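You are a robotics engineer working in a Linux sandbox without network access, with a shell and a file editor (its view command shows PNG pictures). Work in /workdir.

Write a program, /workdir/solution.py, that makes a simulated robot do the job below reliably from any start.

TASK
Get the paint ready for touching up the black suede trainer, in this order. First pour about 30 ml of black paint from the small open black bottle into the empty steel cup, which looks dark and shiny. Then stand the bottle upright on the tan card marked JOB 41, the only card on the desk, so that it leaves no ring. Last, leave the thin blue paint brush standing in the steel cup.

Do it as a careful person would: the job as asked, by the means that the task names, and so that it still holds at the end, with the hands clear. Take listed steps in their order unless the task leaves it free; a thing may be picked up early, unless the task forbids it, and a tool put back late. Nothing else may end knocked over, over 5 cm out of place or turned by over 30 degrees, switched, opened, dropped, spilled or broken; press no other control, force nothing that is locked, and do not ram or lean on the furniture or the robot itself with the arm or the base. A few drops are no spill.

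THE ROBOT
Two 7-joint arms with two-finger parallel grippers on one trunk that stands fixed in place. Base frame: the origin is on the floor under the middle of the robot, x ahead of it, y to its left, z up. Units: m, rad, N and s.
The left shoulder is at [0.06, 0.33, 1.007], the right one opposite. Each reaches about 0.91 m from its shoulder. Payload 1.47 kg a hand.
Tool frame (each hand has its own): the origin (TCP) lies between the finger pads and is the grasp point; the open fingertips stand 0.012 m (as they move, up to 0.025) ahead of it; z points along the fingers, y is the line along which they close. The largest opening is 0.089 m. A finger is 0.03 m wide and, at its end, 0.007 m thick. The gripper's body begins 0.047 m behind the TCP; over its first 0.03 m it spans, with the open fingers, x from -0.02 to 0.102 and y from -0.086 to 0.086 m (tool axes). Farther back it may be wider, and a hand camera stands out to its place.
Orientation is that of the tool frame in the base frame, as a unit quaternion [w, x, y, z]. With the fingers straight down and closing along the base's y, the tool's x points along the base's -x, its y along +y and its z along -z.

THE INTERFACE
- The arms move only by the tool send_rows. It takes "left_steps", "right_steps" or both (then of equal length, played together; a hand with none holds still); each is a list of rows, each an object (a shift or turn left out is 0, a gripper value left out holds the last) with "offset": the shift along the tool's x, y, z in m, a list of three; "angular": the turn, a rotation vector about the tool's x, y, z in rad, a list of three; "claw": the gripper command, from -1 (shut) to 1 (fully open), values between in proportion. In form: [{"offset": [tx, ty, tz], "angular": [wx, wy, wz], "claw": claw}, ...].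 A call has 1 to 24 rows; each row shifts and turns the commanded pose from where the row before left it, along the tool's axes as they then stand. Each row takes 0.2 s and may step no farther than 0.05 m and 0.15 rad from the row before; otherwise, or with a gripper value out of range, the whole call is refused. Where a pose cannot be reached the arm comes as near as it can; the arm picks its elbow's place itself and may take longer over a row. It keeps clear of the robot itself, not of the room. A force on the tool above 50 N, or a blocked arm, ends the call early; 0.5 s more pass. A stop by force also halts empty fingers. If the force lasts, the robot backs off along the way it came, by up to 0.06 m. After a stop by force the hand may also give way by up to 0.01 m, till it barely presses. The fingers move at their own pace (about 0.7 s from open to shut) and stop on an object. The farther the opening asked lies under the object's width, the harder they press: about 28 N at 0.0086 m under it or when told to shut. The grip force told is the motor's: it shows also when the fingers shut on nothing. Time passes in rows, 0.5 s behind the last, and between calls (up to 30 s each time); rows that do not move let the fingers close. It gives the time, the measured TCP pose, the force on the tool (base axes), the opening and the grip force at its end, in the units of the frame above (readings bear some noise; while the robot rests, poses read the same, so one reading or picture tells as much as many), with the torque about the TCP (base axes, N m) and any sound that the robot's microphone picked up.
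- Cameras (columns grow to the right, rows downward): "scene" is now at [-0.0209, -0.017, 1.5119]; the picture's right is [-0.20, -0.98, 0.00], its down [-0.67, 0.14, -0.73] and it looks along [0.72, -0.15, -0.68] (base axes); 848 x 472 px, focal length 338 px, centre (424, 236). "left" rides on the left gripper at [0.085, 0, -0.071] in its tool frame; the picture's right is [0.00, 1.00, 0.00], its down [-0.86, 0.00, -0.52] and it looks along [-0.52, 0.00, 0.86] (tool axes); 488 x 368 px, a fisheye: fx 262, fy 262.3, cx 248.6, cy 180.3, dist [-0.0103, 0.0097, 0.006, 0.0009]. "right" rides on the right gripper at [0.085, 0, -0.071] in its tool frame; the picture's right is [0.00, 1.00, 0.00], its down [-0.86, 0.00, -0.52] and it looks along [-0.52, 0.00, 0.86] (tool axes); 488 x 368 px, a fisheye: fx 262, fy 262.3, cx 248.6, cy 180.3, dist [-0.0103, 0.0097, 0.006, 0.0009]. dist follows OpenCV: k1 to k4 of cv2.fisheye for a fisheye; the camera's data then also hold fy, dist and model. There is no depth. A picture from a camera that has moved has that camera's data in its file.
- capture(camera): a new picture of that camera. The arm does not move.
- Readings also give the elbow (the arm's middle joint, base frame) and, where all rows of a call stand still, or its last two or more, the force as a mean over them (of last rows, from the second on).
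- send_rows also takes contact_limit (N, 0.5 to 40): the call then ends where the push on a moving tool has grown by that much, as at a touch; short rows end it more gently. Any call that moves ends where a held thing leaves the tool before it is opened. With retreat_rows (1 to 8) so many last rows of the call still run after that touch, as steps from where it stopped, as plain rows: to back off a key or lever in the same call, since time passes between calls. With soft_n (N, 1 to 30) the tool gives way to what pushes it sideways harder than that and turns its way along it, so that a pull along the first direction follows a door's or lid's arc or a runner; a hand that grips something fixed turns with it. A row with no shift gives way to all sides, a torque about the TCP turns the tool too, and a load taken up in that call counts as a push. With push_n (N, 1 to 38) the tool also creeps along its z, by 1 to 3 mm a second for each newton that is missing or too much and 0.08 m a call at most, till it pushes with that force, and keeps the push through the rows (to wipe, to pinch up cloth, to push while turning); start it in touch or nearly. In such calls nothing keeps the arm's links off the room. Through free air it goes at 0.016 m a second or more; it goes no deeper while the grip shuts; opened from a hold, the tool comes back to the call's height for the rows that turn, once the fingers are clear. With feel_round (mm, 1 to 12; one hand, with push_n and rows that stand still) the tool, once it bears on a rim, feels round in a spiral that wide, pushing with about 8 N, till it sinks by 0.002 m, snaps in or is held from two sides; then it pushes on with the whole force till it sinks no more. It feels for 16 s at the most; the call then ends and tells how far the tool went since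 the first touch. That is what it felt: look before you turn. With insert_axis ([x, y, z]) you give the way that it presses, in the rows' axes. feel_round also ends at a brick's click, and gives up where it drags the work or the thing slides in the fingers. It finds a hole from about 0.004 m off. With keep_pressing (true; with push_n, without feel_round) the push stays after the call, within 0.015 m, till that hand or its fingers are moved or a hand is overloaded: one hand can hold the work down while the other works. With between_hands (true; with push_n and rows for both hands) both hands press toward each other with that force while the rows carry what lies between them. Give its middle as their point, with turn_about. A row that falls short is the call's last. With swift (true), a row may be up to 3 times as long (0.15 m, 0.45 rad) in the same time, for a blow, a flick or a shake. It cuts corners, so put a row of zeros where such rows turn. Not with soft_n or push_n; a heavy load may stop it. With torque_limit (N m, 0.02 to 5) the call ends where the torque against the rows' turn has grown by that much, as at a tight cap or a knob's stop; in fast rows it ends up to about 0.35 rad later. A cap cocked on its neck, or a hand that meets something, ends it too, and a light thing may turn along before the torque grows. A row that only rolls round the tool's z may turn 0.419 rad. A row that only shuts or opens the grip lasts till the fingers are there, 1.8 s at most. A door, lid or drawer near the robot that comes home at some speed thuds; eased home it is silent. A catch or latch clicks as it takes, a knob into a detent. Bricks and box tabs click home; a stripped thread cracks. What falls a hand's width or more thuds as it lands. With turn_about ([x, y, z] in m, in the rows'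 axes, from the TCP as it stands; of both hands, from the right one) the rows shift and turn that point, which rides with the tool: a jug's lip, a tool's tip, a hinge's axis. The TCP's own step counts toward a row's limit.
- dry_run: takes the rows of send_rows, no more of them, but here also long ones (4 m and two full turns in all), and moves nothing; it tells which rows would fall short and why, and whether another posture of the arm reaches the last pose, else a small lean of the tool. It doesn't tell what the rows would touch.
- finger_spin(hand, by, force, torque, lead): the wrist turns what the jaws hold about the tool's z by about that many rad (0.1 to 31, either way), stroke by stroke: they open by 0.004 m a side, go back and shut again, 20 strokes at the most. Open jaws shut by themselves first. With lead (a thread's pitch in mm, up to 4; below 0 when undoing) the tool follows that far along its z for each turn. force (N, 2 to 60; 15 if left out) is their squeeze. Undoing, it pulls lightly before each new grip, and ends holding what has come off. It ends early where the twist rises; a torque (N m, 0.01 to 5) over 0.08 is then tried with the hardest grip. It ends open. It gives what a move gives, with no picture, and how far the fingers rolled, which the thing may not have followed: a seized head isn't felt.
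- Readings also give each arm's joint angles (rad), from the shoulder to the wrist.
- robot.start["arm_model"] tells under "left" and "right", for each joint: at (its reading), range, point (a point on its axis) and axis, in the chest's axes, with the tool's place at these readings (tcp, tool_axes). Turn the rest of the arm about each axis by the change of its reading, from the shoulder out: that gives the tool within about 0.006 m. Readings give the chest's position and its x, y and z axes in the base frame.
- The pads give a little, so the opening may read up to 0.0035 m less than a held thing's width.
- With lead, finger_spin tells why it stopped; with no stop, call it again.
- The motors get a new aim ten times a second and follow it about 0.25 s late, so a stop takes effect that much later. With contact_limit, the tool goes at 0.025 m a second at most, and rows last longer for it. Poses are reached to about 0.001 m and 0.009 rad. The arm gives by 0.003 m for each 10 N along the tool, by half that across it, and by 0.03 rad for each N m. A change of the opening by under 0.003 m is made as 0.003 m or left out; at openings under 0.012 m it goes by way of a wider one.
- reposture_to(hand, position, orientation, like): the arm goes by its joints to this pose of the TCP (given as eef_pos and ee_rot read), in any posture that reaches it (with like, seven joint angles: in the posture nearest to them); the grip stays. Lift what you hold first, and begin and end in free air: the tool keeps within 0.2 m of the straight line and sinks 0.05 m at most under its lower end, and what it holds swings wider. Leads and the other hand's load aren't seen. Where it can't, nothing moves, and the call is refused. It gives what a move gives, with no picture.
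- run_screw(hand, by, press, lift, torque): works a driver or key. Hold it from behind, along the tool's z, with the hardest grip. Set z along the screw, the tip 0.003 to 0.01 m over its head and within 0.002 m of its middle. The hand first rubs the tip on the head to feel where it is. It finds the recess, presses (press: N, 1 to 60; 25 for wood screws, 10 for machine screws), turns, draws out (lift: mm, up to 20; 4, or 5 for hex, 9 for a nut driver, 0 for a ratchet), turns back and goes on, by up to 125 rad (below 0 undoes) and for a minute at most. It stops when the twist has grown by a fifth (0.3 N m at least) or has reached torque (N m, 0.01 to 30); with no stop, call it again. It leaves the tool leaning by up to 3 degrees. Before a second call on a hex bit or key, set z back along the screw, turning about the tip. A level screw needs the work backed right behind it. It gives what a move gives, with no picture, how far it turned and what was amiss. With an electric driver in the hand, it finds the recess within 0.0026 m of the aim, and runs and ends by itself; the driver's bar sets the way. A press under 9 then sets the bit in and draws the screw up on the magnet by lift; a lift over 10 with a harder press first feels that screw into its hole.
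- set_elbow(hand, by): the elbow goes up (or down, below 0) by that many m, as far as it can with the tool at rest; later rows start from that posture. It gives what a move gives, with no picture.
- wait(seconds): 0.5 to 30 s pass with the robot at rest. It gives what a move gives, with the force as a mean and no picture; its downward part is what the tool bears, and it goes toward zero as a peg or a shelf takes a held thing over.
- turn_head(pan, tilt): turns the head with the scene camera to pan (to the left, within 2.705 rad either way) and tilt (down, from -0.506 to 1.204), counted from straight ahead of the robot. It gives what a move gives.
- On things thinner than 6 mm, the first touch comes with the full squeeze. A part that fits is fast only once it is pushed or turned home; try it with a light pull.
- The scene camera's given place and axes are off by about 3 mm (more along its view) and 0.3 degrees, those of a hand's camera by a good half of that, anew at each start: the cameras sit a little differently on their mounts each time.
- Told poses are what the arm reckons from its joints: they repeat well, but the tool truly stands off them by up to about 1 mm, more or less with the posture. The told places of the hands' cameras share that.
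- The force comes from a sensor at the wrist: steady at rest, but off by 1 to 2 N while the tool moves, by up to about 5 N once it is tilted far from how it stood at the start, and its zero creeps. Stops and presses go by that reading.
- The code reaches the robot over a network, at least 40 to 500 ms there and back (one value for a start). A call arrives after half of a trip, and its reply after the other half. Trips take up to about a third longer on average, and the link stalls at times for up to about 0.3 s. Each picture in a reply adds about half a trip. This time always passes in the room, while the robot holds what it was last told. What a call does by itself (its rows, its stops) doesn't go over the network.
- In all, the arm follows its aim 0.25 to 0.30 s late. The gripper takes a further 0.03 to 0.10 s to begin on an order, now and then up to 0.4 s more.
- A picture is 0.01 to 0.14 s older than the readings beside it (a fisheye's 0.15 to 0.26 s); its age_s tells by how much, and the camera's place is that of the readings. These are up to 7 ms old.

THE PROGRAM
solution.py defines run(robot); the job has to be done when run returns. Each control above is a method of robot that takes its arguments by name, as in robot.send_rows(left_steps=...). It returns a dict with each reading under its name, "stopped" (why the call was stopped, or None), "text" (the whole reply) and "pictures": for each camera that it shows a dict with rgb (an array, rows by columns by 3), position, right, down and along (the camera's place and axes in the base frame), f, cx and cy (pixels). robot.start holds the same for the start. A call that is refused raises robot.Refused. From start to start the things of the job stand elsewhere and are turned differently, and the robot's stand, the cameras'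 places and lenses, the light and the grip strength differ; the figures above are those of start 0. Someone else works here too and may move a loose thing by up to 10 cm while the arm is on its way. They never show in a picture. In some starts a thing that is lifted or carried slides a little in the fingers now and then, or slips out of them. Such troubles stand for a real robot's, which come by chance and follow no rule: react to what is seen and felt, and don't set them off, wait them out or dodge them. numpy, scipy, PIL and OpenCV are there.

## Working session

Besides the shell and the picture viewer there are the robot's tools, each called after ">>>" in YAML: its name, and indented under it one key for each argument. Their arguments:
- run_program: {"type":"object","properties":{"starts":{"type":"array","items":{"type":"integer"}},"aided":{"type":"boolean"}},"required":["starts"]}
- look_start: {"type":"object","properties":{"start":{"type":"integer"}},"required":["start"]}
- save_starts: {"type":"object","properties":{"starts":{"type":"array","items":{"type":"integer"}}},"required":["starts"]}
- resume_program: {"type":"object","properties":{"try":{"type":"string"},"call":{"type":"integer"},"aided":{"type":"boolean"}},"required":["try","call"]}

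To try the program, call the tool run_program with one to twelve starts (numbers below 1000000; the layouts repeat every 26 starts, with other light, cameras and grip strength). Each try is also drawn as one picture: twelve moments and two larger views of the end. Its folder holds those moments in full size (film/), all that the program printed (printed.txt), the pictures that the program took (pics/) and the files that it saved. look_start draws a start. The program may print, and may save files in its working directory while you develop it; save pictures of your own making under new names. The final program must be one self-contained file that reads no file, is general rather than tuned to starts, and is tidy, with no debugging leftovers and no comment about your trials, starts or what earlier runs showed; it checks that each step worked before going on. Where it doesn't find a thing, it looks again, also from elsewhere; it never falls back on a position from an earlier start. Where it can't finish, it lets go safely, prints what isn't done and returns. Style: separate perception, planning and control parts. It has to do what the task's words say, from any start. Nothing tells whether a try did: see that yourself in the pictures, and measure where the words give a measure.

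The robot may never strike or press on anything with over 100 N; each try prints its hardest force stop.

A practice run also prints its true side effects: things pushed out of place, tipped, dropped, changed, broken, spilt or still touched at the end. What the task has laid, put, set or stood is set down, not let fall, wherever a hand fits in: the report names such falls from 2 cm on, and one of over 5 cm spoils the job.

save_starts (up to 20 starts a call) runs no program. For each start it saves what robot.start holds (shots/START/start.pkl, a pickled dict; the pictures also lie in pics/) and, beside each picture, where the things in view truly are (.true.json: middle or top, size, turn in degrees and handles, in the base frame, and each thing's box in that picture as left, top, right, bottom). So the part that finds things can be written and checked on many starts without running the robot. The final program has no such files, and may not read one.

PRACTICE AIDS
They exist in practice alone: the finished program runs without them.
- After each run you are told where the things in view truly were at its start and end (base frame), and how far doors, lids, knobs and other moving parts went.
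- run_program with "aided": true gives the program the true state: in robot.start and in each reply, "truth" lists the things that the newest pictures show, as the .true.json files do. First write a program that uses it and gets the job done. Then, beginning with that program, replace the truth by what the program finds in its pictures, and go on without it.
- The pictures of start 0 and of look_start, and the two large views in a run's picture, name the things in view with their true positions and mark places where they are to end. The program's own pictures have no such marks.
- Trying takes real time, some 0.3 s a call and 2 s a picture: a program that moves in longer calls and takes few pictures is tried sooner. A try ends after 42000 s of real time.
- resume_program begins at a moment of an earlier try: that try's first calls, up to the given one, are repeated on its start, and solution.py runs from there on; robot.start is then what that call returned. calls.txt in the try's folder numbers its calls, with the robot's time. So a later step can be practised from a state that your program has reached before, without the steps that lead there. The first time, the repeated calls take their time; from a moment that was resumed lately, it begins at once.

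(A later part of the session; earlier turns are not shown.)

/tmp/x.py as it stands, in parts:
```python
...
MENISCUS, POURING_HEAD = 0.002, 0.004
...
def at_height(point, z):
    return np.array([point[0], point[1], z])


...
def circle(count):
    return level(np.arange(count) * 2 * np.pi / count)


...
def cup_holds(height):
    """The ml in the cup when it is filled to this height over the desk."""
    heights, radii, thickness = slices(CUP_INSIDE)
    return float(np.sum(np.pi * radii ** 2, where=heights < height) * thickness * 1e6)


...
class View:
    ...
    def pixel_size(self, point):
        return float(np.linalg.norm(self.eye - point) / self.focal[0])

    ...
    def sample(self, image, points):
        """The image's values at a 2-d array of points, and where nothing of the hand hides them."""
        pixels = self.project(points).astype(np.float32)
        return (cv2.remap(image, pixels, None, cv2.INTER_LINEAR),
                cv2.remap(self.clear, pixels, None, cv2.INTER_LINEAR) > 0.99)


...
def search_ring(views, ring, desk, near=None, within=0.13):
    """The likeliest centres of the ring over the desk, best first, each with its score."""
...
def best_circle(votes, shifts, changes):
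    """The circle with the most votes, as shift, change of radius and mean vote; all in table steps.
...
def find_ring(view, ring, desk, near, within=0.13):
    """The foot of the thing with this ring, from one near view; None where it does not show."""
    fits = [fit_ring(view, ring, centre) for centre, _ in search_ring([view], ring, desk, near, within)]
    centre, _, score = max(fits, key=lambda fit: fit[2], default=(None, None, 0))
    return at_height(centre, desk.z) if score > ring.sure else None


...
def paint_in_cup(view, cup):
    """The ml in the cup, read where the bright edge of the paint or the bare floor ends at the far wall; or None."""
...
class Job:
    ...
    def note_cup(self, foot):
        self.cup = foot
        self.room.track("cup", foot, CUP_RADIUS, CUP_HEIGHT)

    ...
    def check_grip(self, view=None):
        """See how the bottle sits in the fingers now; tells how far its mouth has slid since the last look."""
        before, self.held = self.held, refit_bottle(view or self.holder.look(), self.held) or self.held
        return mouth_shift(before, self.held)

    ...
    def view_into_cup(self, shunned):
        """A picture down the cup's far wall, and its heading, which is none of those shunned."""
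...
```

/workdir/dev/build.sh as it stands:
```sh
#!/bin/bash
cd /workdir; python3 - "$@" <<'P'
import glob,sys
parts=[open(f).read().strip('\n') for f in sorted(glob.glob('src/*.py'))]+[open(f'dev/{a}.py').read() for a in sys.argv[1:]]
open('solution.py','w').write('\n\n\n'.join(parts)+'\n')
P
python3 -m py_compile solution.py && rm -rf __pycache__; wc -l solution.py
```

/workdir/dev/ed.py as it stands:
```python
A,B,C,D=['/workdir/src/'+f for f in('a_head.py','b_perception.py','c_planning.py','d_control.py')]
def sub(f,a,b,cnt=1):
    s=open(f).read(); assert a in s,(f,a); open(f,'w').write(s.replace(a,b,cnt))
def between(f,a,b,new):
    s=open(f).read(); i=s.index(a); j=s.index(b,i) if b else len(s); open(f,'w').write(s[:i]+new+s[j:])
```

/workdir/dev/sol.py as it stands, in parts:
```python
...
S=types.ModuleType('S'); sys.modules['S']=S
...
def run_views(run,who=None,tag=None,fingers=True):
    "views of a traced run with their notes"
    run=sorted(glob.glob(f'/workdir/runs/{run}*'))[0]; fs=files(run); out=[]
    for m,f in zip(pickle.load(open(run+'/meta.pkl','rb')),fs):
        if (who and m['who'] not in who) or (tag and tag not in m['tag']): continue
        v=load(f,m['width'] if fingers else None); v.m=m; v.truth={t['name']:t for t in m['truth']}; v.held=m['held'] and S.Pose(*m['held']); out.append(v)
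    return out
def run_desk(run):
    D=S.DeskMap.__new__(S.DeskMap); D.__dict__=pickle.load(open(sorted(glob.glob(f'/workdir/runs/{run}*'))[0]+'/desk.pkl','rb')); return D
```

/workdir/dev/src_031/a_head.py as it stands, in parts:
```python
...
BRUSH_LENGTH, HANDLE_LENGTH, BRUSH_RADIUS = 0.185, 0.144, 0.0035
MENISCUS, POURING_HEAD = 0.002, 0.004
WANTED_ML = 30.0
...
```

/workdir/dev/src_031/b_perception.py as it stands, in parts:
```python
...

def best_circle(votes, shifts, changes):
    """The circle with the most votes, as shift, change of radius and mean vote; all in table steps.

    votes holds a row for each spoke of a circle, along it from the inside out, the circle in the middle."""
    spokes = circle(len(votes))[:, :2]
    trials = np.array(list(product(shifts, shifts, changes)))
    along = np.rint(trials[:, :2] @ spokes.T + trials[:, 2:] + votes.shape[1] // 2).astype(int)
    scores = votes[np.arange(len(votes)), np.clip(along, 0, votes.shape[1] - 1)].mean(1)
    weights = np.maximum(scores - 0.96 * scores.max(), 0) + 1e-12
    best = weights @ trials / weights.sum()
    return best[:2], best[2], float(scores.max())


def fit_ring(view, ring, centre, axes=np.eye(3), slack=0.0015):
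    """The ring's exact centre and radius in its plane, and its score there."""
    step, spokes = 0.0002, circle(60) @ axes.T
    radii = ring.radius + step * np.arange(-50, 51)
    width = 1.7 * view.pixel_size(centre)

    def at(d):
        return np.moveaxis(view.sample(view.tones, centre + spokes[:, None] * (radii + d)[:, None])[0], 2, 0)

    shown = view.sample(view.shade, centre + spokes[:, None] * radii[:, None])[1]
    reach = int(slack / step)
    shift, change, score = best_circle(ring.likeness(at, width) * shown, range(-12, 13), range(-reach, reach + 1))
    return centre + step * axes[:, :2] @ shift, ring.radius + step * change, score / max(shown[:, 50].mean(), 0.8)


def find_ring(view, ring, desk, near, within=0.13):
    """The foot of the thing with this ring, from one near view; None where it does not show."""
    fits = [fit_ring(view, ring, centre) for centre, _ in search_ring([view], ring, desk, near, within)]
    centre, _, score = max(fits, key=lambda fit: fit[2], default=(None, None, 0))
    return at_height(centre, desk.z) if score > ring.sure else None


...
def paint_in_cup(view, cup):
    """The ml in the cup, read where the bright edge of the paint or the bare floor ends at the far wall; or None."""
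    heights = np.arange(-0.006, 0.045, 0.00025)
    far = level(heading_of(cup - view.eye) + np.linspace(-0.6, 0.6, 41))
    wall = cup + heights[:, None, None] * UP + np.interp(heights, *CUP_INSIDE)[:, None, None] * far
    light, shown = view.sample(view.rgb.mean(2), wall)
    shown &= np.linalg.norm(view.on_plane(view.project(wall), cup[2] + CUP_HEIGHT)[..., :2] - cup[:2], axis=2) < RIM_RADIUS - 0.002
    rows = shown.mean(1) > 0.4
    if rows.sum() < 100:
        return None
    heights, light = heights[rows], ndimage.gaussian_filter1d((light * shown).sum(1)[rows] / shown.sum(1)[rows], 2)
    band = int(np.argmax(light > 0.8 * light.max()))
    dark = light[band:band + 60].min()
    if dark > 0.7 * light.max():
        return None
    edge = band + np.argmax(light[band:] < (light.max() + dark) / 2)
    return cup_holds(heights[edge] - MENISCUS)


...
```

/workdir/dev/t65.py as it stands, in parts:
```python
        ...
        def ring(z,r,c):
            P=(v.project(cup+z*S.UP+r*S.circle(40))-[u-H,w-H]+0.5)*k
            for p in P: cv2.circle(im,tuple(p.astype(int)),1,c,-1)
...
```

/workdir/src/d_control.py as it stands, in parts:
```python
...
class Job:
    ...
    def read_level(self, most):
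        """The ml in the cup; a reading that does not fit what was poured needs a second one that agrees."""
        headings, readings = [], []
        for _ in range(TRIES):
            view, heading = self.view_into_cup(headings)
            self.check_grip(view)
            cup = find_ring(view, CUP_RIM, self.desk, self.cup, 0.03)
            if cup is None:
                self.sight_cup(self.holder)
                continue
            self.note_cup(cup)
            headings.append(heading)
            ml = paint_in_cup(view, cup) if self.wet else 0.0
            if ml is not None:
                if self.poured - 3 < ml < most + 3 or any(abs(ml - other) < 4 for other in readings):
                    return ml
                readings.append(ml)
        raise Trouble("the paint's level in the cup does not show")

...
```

View /workdir/dev/o.png

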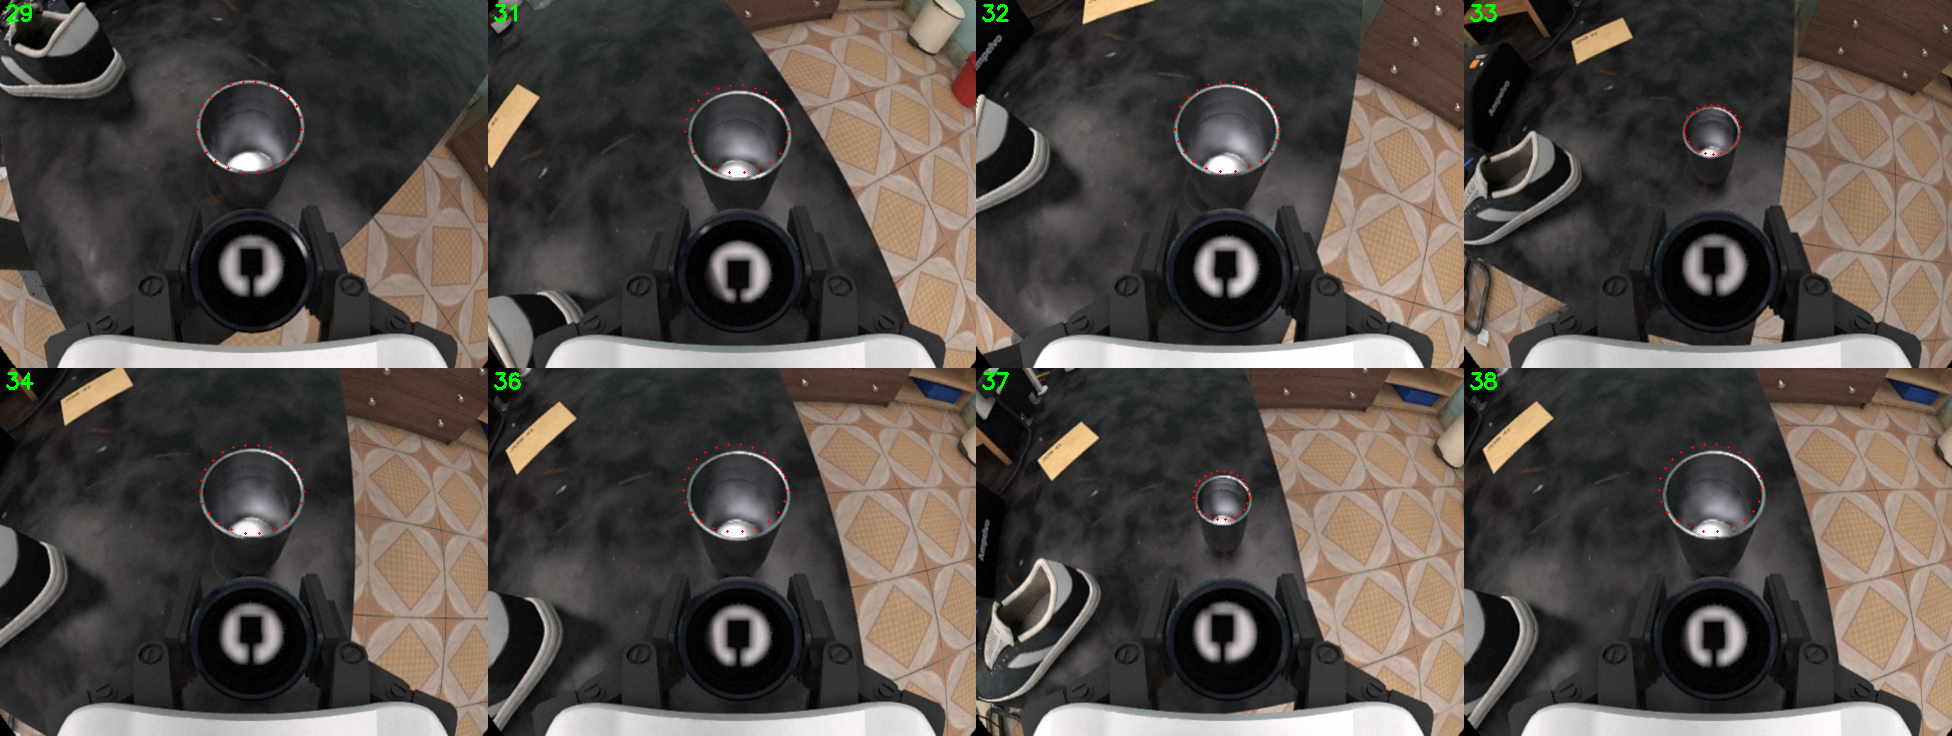

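```bash
cd /workdir; sed -n 112,186p runs/035_start233/log.txt | cut -c1-230
```

```text
180.7 r send_rows p[ 0.4944 -0.2897  0.9001] w0.0472 F[-0.7, 0.2, -0.5] q[-1.71  1.36  1.6   2.35 -0.68  0.91 -1.07] 
   ranked (82, 44, 4.5)
183.5 r set_elbow p[ 0.4942 -0.2896  0.8992] w0.0472 F[-0.3, -0.1, -0.5] q[-1.73  0.95  1.56  2.39 -0.17  0.73 -1.46] 
187.5 r send_rows p[ 0.6207 -0.5154  0.9001] w0.0472 F[-0.3, -0.3, -0.3] q[-1.58  1.    1.28  1.87 -0.15  0.75 -1.37] 
  VIEW 28 right look_around_load  black paint bottle[0.619, -0.518, 0.901]t0 steel cup[0.691, -0.417, 0.746]t0 paint brush[0.558, 0.067, 0.712]t22
   find_ring [ 0.6913 -0.4145  0.7003]
   ranked (33, 13, 3.93)
191.2 r send_rows p[ 0.6484 -0.4675  0.8609] w0.0472 F[-0.3, 0.0, -0.1] q[-1.44  1.04  1.2   1.89 -0.18  0.61 -1.35] 
194.0 r send_rows p[ 0.6499 -0.4688  0.7963] w0.0472 F[-0.2, -0.1, -0.2] q[-1.38  1.15  1.1   1.87 -0.22  0.53 -1.41] 
196.2 r wait p[ 0.6497 -0.4688  0.7965] w0.0472 F[-0.32, -0.1, -0.16] q[-1.38  1.15  1.1   1.87 -0.22  0.53 -1.41] 
  VIEW 29 right view_into_cup  black paint bottle[0.648, -0.472, 0.796]t0 steel cup[0.691, -0.417, 0.746]t0 paint brush[0.558, 0.067, 0.712]t22
199.3 r send_rows p[ 0.6507 -0.4689  0.8608] w0.0472 F[-0.2, -0.4, -0.3] q[-1.43  1.04  1.2   1.86 -0.17  0.63 -1.35] 
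   refit_bottle (array([ 25.6,   1. , -25.3]), 'tilt', 0.3, array([ 0.6494, -0.4707,  0.7954]))
   find_ring [ 0.6918 -0.4157  0.7003]
GAUGE 0.0 most 70
   ranked (2, 1, -1.61)
200.9 r set_elbow p[ 0.65   -0.4688  0.8607] w0.0472 F[-0.4, -0.4, -0.4] q[-1.53  1.43  1.44  1.82 -0.8   0.8  -0.96] 
205.5 r send_rows p[ 0.6585 -0.4099  0.8606] w0.0472 F[-0.4, -0.6, 0.2] q[-0.09  0.41 -0.06  2.33 -0.05 -0.44  0.06] 
209.7 r send_rows p[ 0.6669 -0.3518  0.8605] w0.0472 F[-0.1, -0.6, -0.8] q[ 1.26  1.41 -1.42  1.83  0.78  0.78  0.97] 
212.4 r send_rows p[ 0.6665 -0.3522  0.795 ] w0.0472 F[0.0, -0.2, -1.5] q[ 1.23  1.49 -1.32  1.81  0.83  0.71  1.03] 
214.7 r wait p[ 0.6667 -0.352   0.7956] w0.0472 F[-0.02, -0.49, -1.01] q[ 1.23  1.49 -1.32  1.81  0.83  0.71  1.03] 
  VIEW 30 right sweep E2 black paint bottle[0.668, -0.351, 0.8]t0 steel cup[0.691, -0.417, 0.746]t0 paint brush[0.558, 0.067, 0.712]t22
217.8 r send_rows p[ 0.6671 -0.3521  0.86  ] w0.0472 F[-0.3, -0.2, -1.3] q[ 1.25  1.41 -1.42  1.82  0.77  0.78  0.98] 
   refit_bottle (array([ 27.5,   2. , -23.2]), 'tilt', 2.3, array([ 0.6647, -0.3524,  0.7946]))
   ranked (3, 1, 0.15)
219.3 r set_elbow p[ 0.667  -0.3525  0.8604] w0.0472 F[-0.3, -0.3, -1.1] q[ 1.17  1.06 -1.21  1.87  0.22  0.62  1.31] 
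222.9 r send_rows p[ 0.6281 -0.3866  0.8607] w0.0472 F[0.0, -0.5, -0.1] q[ 0.94  0.62 -1.04  2.44 -0.14 -0.44  0.76] 
225.7 r send_rows p[ 0.6287 -0.3872  0.796 ] w0.0472 F[0.0, -0.5, -0.1] q[ 0.82  0.82 -0.88  2.4  -0.08 -0.58  0.83] 
227.9 r wait p[ 0.6285 -0.3873  0.7962] w0.0472 F[0.13, -0.43, 0.01] q[ 0.82  0.82 -0.88  2.4  -0.08 -0.58  0.83] 
  VIEW 31 right sweep E5 black paint bottle[0.628, -0.39, 0.8]t3 steel cup[0.691, -0.417, 0.746]t0 paint brush[0.558, 0.067, 0.712]t22
231.1 r send_rows p[ 0.6281 -0.3874  0.8608] w0.0472 F[0.1, -0.7, -0.3] q[ 0.94  0.61 -1.02  2.44 -0.1  -0.44  0.73] 
   refit_bottle (array([ 26.3,   2.7, -24.6]), 'tilt', 1.7, array([ 0.6264, -0.3893,  0.7952]))
   ranked (2, 1, -0.42)
234.8 r send_rows p[ 0.6268 -0.4387  0.86  ] w0.0472 F[-0.2, -0.5, 0.0] q[ 0.02  0.7  -0.69  1.97 -1.37 -0.99  0.9 ] 
237.6 r send_rows p[ 0.6273 -0.4391  0.7964] w0.0472 F[0.0, -0.4, -0.1] q[-0.03  0.84 -0.61  1.98 -1.21 -1.02  0.73] 
239.8 r wait p[ 0.6274 -0.439   0.7968] w0.0472 F[-0.15, -0.29, 0.03] q[-0.03  0.84 -0.61  1.98 -1.21 -1.02  0.73] 
  VIEW 32 right sweep E8 black paint bottle[0.627, -0.443, 0.799]t1 steel cup[0.691, -0.417, 0.746]t0 paint brush[0.558, 0.067, 0.712]t22
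243.0 r send_rows p[ 0.6267 -0.4396  0.8603] w0.0472 F[-0.2, -0.2, 0.0] q[ 0.01  0.69 -0.68  1.97 -1.37 -0.99  0.89] 
   refit_bottle (array([ 25.4,   2. , -24.8]), 'tilt', 0.7, array([ 0.6268, -0.4414,  0.7953]))
   ranked (0, 1, None)
   ranked (3, 1, 2.69)
244.6 r set_elbow p[ 0.6273 -0.4397  0.8604] w0.0472 F[0.0, -0.8, -0.2] q[ 0.35  1.09 -1.21  1.91 -1.11 -1.4   1.09] 
  DRY no right hand would fall short: row 1, 2 (row 1: the arm is stretched; short by 0.012 m and 0.175 rad; another posture of the arm reaches the last pose)
246.3 r set_elbow p[ 0.6274 -0.4391  0.8601] w0.0472 F[-0.2, 0.1, -0.1] q[ 0.42  1.38 -1.44  1.87 -0.9  -1.64  1.28] 
  DRY no right hand would fall short: row 1, 2 (row 1: joint 6 at its end (1 is at the shoulder); short by 0.013 m and 0.175 rad; another posture of the arm reaches the last pose)
248.9 r set_elbow p[ 0.627  -0.4398  0.8603] w0.0472 F[0.0, -0.4, 0.8] q[-0.45  0.57 -0.14  1.98 -1.55 -0.72  0.84] 
  DRY no right hand would fall short: row 1, 2 (row 1: the arm is stretched; short by 0.012 m and 0.175 rad; another posture of the arm reaches the last pose)
TROUBLE the right hand has no clear way ['attempt', 'goes_through', '<lambda>', 'sweep', 'plan']
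   ranked (53, 44, 0.42)
251.1 r set_elbow p[ 0.6269 -0.4393  0.8604] w0.0472 F[0.0, 0.0, -0.3] q[ 0.11  0.76 -0.81  1.95 -1.33 -1.08  0.93] 
253.2 r send_rows p[ 0.5744 -0.4411  0.8996] w0.0472 F[-0.3, -0.3, 0.3] q[ 0.28  0.46 -0.96  2.28 -1.33 -0.89  0.9 ] 
  VIEW 33 right look_around_load  black paint bottle[0.573, -0.444, 0.902]t0 steel cup[0.691, -0.417, 0.746]t0 paint brush[0.558, 0.067, 0.712]t22
   find_ring [ 0.6892 -0.4149  0.7003]
   ranked (19, 13, -0.21)
255.9 r send_rows p[ 0.6219 -0.4216  0.861 ] w0.0472 F[0.0, 0.0, -0.1] q[ 0.34  0.6  -0.87  2.23 -1.07 -0.83  0.89] 
258.7 r send_rows p[ 0.6204 -0.4222  0.7963] w0.0472 F[-0.4, -0.1, -0.3] q[ 0.29  0.81 -0.8   2.22 -0.88 -0.96  0.78] 
261.0 r wait p[ 0.6203 -0.4221  0.7964] w0.0472 F[-0.25, -0.18, -0.04] q[ 0.29  0.81 -0.8   2.22 -0.88 -0.96  0.78] 
  VIEW 34 right view_into_cup  black paint bottle[0.62, -0.425, 0.8]t0 steel cup[0.691, -0.417, 0.746]t0 paint brush[0.558, 0.067, 0.712]t22
264.1 r send_rows p[ 0.6211 -0.4215  0.8601] w0.0472 F[-0.4, -0.3, -0.1] q[ 0.32  0.6  -0.86  2.23 -1.08 -0.82  0.88] 
   refit_bottle (array([ 26. ,   2. , -24.9]), 'tilt', 0.4, array([ 0.6192, -0.4242,  0.7954]))
   find_ring None
   ranked (63, 44, 0.83)
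265.7 r set_elbow p[ 0.6215 -0.4212  0.8601] w0.0472 F[-0.2, -0.3, -0.3] q[ 0.61  1.   -1.28  2.17 -1.   -1.18  1.2 ] 
268.0 r send_rows p[ 0.5699 -0.399   0.9016] w0.0472 F[-0.1, -0.4, -0.2] q[ 1.04  0.87 -1.58  2.47 -1.04 -0.95  1.38] 
  VIEW 35 right look_around_load  black paint bottle[0.57, -0.401, 0.906]t1 steel cup[0.691, -0.417, 0.746]t0 paint brush[0.558, 0.067, 0.712]t22
   find_ring [ 0.6873 -0.4164  0.7003]
   ranked (24, 13, 0.33)
271.8 r send_rows p[ 0.6198 -0.4054  0.8597] w0.0472 F[-0.1, -0.3, 0.0] q[ 0.86  0.98 -1.36  2.3  -0.92 -0.93  1.4 ] 
274.6 r send_rows p[ 0.6195 -0.4053  0.7964] w0.0472 F[0.0, -0.4, 0.2] q[ 0.79  1.14 -1.22  2.31 -0.68 -1.01  1.31] 
276.8 r wait p[ 0.6195 -0.4053  0.7962] w0.0472 F[0.16, -0.29, -0.07] q[ 0.79  1.14 -1.22  2.31 -0.68 -1.01  1.31] 
  VIEW 36 right view_into_cup  black paint bottle[0.62, -0.407, 0.8]t1 steel cup[0.691, -0.417, 0.746]t0 paint brush[0.558, 0.067, 0.712]t22
279.9 r send_rows p[ 0.6198 -0.4049  0.8609] w0.0472 F[0.3, -0.1, -0.1] q[ 0.86  0.96 -1.36  2.31 -0.92 -0.92  1.39] 
   refit_bottle (array([ 26.3,   2.2, -24.7]), 'tilt', 0.1, array([ 0.618 , -0.4073,  0.7952]))
   find_ring None
   ranked (63, 44, 1.0)
```

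```bash
cd /workdir/dev; cat > e80.py <<'E'
from ed import *
sub(B,'''    fits = [fit_ring(view, ring, centre) for centre, _ in search_ring([view], ring, desk, near, within)]
    centre, _, score = max(fits, key=lambda fit: fit[2], default=(None, None, 0))
    return at_height(centre, desk.z) if score > ring.sure else None
''','''    centres = [centre for centre, _ in search_ring([view], ring, desk, near, within)]
    fits = [fit_ring(view, ring, centre) for centre in [*centres, at_height(near, desk.z + ring.height)]]
    centre, score = max(fits, key=lambda fit: fit[1])
    return at_height(centre, desk.z) if score > ring.sure else None
''')
between(B,'def best_circle(','def find_ring(','''def best_circle(votes, shifts, changes):
    """The shift and the mean vote of the circle with the most votes; shifts and changes of radius are table steps.

    votes holds a row for each spoke of a circle, along it from the inside out, the circle in the middle."""
    spokes = circle(len(votes))[:, :2]
    trials = np.array(list(product(shifts, shifts, changes)))
    along = np.rint(trials[:, :2] @ spokes.T + trials[:, 2:] + votes.shape[1] // 2).astype(int)
    scores = votes[np.arange(len(votes)), np.clip(along, 0, votes.shape[1] - 1)].mean(1)
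    weights = np.maximum(scores - 0.96 * scores.max(), 0) + 1e-12
    return weights @ trials[:, :2] / weights.sum(), float(scores.max())


def fit_ring(view, ring, centre):
    """The ring's exact centre and its score there; it may look a little smaller or larger than it is."""
    step, spokes = 0.0002, circle(60)
    radii = ring.radius + step * np.arange(-50, 51)
    width = 1.7 * view.pixel_size(centre)

    def at(d):
        return np.moveaxis(view.sample(view.tones, centre + spokes[:, None] * (radii + d)[:, None])[0], 2, 0)

    shown = view.sample(view.shade, centre + spokes[:, None] * radii[:, None])[1]
    shift, score = best_circle(ring.likeness(at, width) * shown, range(-12, 13), range(-7, 8))
    return centre + step * np.append(shift, 0.0), score / max(shown[:, 50].mean(), 0.8)


''')
sub(B,'cup_holds(heights[edge] - MENISCUS)','cup_holds(heights[edge])')
sub(A,'MENISCUS, POURING_HEAD = 0.002, 0.004','POURING_HEAD = 0.004')
sub(D,'''            view, heading = self.view_into_cup(headings)
            self.check_grip(view)
''','''            view, heading = self.view_into_cup(headings)
            headings.append(heading)
            self.check_grip(view)
''')
sub(D,'''            self.note_cup(cup)
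            headings.append(heading)
''','''            self.note_cup(cup)
''')
E
python3 e80.py; grep -n "fit_ring\|best_circle" ../src/*.py fake.py trace.py
cat > t71.py <<'E'
from sol import *
desk=run_desk('035_start233')
for v in run_views('035_start233',who=['view_into_cup','sweep'],fingers=False):
    print(v.m['n'],v.m['tag'],S.find_ring(v,S.CUP_RIM,desk,v.m['cup'],0.03))
# heading dependence of the gauge
for r in sorted(glob.glob('/workdir/runs/035_*')):
    r=r.split('/')[-1]
    try: desk=run_desk(r); vs=run_views(r,who=['view_into_cup','sweep'],fingers=False)
    except Exception as e: print(r,e); continue
    out=[]
    for v in vs:
        c=S.find_ring(v,S.CUP_RIM,desk,v.m['cup'],0.03)
        ml=None if c is None else S.paint_in_cup(v,c)
        out.append(f"{v.m['tag']}:{ml if ml is None else round(ml,1)}")
    print(r,*out)
E
timeout 500 python3 t71.py
```

```text
../src/b_perception.py:274:def best_circle(votes, shifts, changes):
../src/b_perception.py:286:def fit_ring(view, ring, centre):
../src/b_perception.py:296:    shift, score = best_circle(ring.likeness(at, width) * shown, range(-12, 13), range(-7, 8))
../src/b_perception.py:303:    fits = [fit_ring(view, ring, centre) for centre in [*centres, at_height(near, desk.z + ring.height)]]
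29  [ 0.6918 -0.4157  0.7003]
30 E2 None
31 E5 None
32 E8 [ 0.6898 -0.4157  0.7003]
34  [ 0.6888 -0.4156  0.7003]
36  [ 0.6869 -0.4166  0.7003]
38  [ 0.6872 -0.4166  0.7003]
40  [ 0.6869 -0.4166  0.7003]
43  [ 0.687  -0.4171  0.7003]
45  [ 0.6871 -0.4168  0.7003]
47  [ 0.6871 -0.4168  0.7003]
49  [ 0.6867 -0.4168  0.7003]
74  [ 0.6924 -0.4177  0.7003]
79  [ 0.6927 -0.4173  0.7003]
84  [ 0.6922 -0.4168  0.7003]
85 F2 [ 0.6912 -0.4179  0.7003]
86 F5 [ 0.6925 -0.4175  0.7003]
87 F8 [ 0.6928 -0.4175  0.7003]
88 F11 [ 0.692  -0.4168  0.7003]
035_start209 :1.4 E2:1.8 :0.7 :16.5 :28.9 F2:28.9
035_start210 :0.0 E2:0.4 E5:0.0 E8:0.0 E11:0.0 :0.0 :0.0 :21.3 :28.9 F2:27.4 F5:28.9 F8:29.3 F11:28.9
035_start212
035_start217 :0.0 E2:0.0 E5:2.5 E8:0.0 :0.7 :18.7 :29.6 F2:27.4 F5:27.0 F8:30.0
035_start220 :0.0 E2:0.0 E5:0.0 E8:0.4 :0.0 :0.0 :18.3 :23.2 :23.2 :29.3 F2:30.4 F5:29.6 F8:30.0 F11:31.6
035_start221 :0.0 E11:0.0 :0.0 :15.0 :26.2 :27.4 F11:27.4
035_start228 :None E2:None E5:0.0 E8:0.0 E11:0.0 :0.0 :18.0 :27.0 :29.6 F2:28.1 F5:27.0 F8:29.3 F11:29.3
035_start232 :0.0 E2:0.0 E5:1.4 :0.0 :18.0 :29.3 F2:29.3 F5:27.4 F8:28.5
035_start233 :0.0 E2:None E5:None E8:0.7 :1.8 :1.8 :1.8 :1.4 :2.9 :2.2 :1.8 :1.8 :3.3 :22.1 :28.1 F2:27.4 F5:27.4 F8:28.5 F11:28.5
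035_start241 :None E2:None E5:0.0 E8:0.0 E11:0.0 :0.0 :12.0 :26.6 :30.4 F2:30.0 F5:28.5 F8:30.4 F11:30.8
```

```bash
cd /workdir; cp -r src dev/src_036; dev/build.sh; python3 -m pyflakes solution.py 2>&1 | head; awk 'length>120{print FILENAME":"FNR": "length}' src/*.py; python3 - <<'E'
import ast,re,collections
s=open('/workdir/solution.py').read()
t=ast.parse(s)
names=collections.Counter(re.findall(r'[A-Za-z_]\w*',s))
for n in ast.walk(t):
    if isinstance(n,(ast.FunctionDef,ast.ClassDef)) and names[n.name]<2: print('unused',n.name)
    if isinstance(n,ast.Name) and isinstance(n.ctx,ast.Store) and names[n.id]<2: print('unused var',n.id)
    if isinstance(n,ast.Attribute) and isinstance(n.ctx,ast.Store) and names[n.attr]<2: print('unused attr',n.attr)
E
cat dev/both.sh
```

```text
1739 solution.py
python3.13: No module named pyflakes
src/b_perception.py:268: 121
src/b_perception.py:346: 131
src/b_perception.py:392: 122
src/c_planning.py:25: 124
src/c_planning.py:97: 131
src/c_planning.py:220: 122
src/c_planning.py:244: 124
src/c_planning.py:260: 124
src/c_planning.py:269: 125
src/c_planning.py:298: 126
src/c_planning.py:343: 122
src/c_planning.py:396: 126
src/d_control.py:181: 128
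src/d_control.py:263: 133
src/d_control.py:389: 127
src/d_control.py:436: 132
src/d_control.py:548: 136
#!/bin/bash
# usage: both.sh "layouts a" "layouts b" args...
export OMP_NUM_THREADS=1 OPENBLAS_NUM_THREADS=1; cd /workdir/dev; a=$1; b=$2; shift 2
[ "$a" = all ] && a="0 1 2 3 4 5 6 7 8 9 10 11 12" && b="13 14 15 16 17 18 19 20 21 22 23 24 25"
timeout 560 python3 fake.py $a "$@" > /tmp/a.txt 2>&1 & timeout 560 python3 fake.py $b "$@" > /tmp/b.txt 2>&1; wait; cat /tmp/a.txt /tmp/b.txt | cut -c1-200 | tail -40
```

```bash
cd /workdir; awk 'length>120{print FILENAME":"FNR": "$0}' src/*.py
```

```text
src/b_perception.py:268:     score *= desk.around[desk.cells(grid)] if near is None else np.linalg.norm(grid[..., :2] - near[:2], axis=2) < within
src/b_perception.py:346:     shown &= np.linalg.norm(view.on_plane(view.project(wall), cup[2] + CUP_HEIGHT)[..., :2] - cup[:2], axis=2) < RIM_RADIUS - 0.002
src/b_perception.py:392:     allowed = desk.around[desk.cells(grid)] if near is None else np.linalg.norm(grid[..., :2] - near[:2], axis=2) < within
src/c_planning.py:25:         self.tool = Pose(np.array(model["tcp"]) + chest, Rotation.from_matrix(np.transpose(model["tool_axes"])).as_matrix())
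src/c_planning.py:97:     rings = [(0.004, BOTTLE_RADIUS), (0.026, BOTTLE_RADIUS), (BOTTLE_SHOULDER, BOTTLE_RADIUS), (BOTTLE_HEIGHT - 0.004, LIP_RADIUS)]
src/c_planning.py:220:         eye = [0.36 + 0.05 * step, side * (0.24 + 0.11 * (step % 2) + (0, 0.1, -0.06)[sweep]) + 0.04, 1.18 + 0.01 * sweep]
src/c_planning.py:244:             options.append(Option([pose] if bottle else [pose.raised_to(desk.z + TRANSIT_HEIGHT), pose], cost + 0.5 * rank))
src/c_planning.py:260:     R = np.column_stack([level(heading), np.cross(UP, level(heading)), UP]) @ np.array([ahead, np.cross(axis, ahead), axis])
src/c_planning.py:269:     return Pose.holding(held.p, foot + BOTTLE_RADIUS * abs(np.sin(lean)) * UP, turn(lean * np.cross(UP, level(heading))) @ R)
src/c_planning.py:298:         options.append(Option([down.raised_to(spot[2] + CARRY_HEIGHT), down], cost + 0.8 * abs(share) + slant_cost, standing))
src/c_planning.py:343:         around = (spheres[:, :3] - self.lip) @ self._axes(POUR_TILTS[:, None]).swapaxes(1, 2) - self.SHORT * level(toward)
src/c_planning.py:396:         tips = [(CUP_HEIGHT + 0.025) * UP, (CUP_HEIGHT - 0.01) * UP - 0.002 * ahead, (CUP_FLOOR - 0.004) * UP - 0.009 * ahead]
src/d_control.py:181:             for option in ranked(options, hand.chain, self.room, self.spheres(hand, opening), ignoring, hand.pose, joints)[:10]:
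src/d_control.py:263:         self.note_bottle(self.sight(hand, "bottle", self.bottle, lambda view: find_ring(view, BOTTLE_MOUTH, self.desk, self.bottle)))
src/d_control.py:389:         if self.holder is None and gap(pourer.chain.shoulder, self.bottle) > max(gap(other.chain.shoulder, self.bottle), 0.65):
src/d_control.py:436:                 return self.plan(hand, pour_options(hand.chain, self.held, self.cup, reachable), ignoring=["cup"]).detail, reachable
src/d_control.py:548:             self.brush = self.sight(hand, "brush", self.brush.at(BRUSH_LENGTH / 2), lambda view: find_brush([view], self.brush.butt[2]))
```

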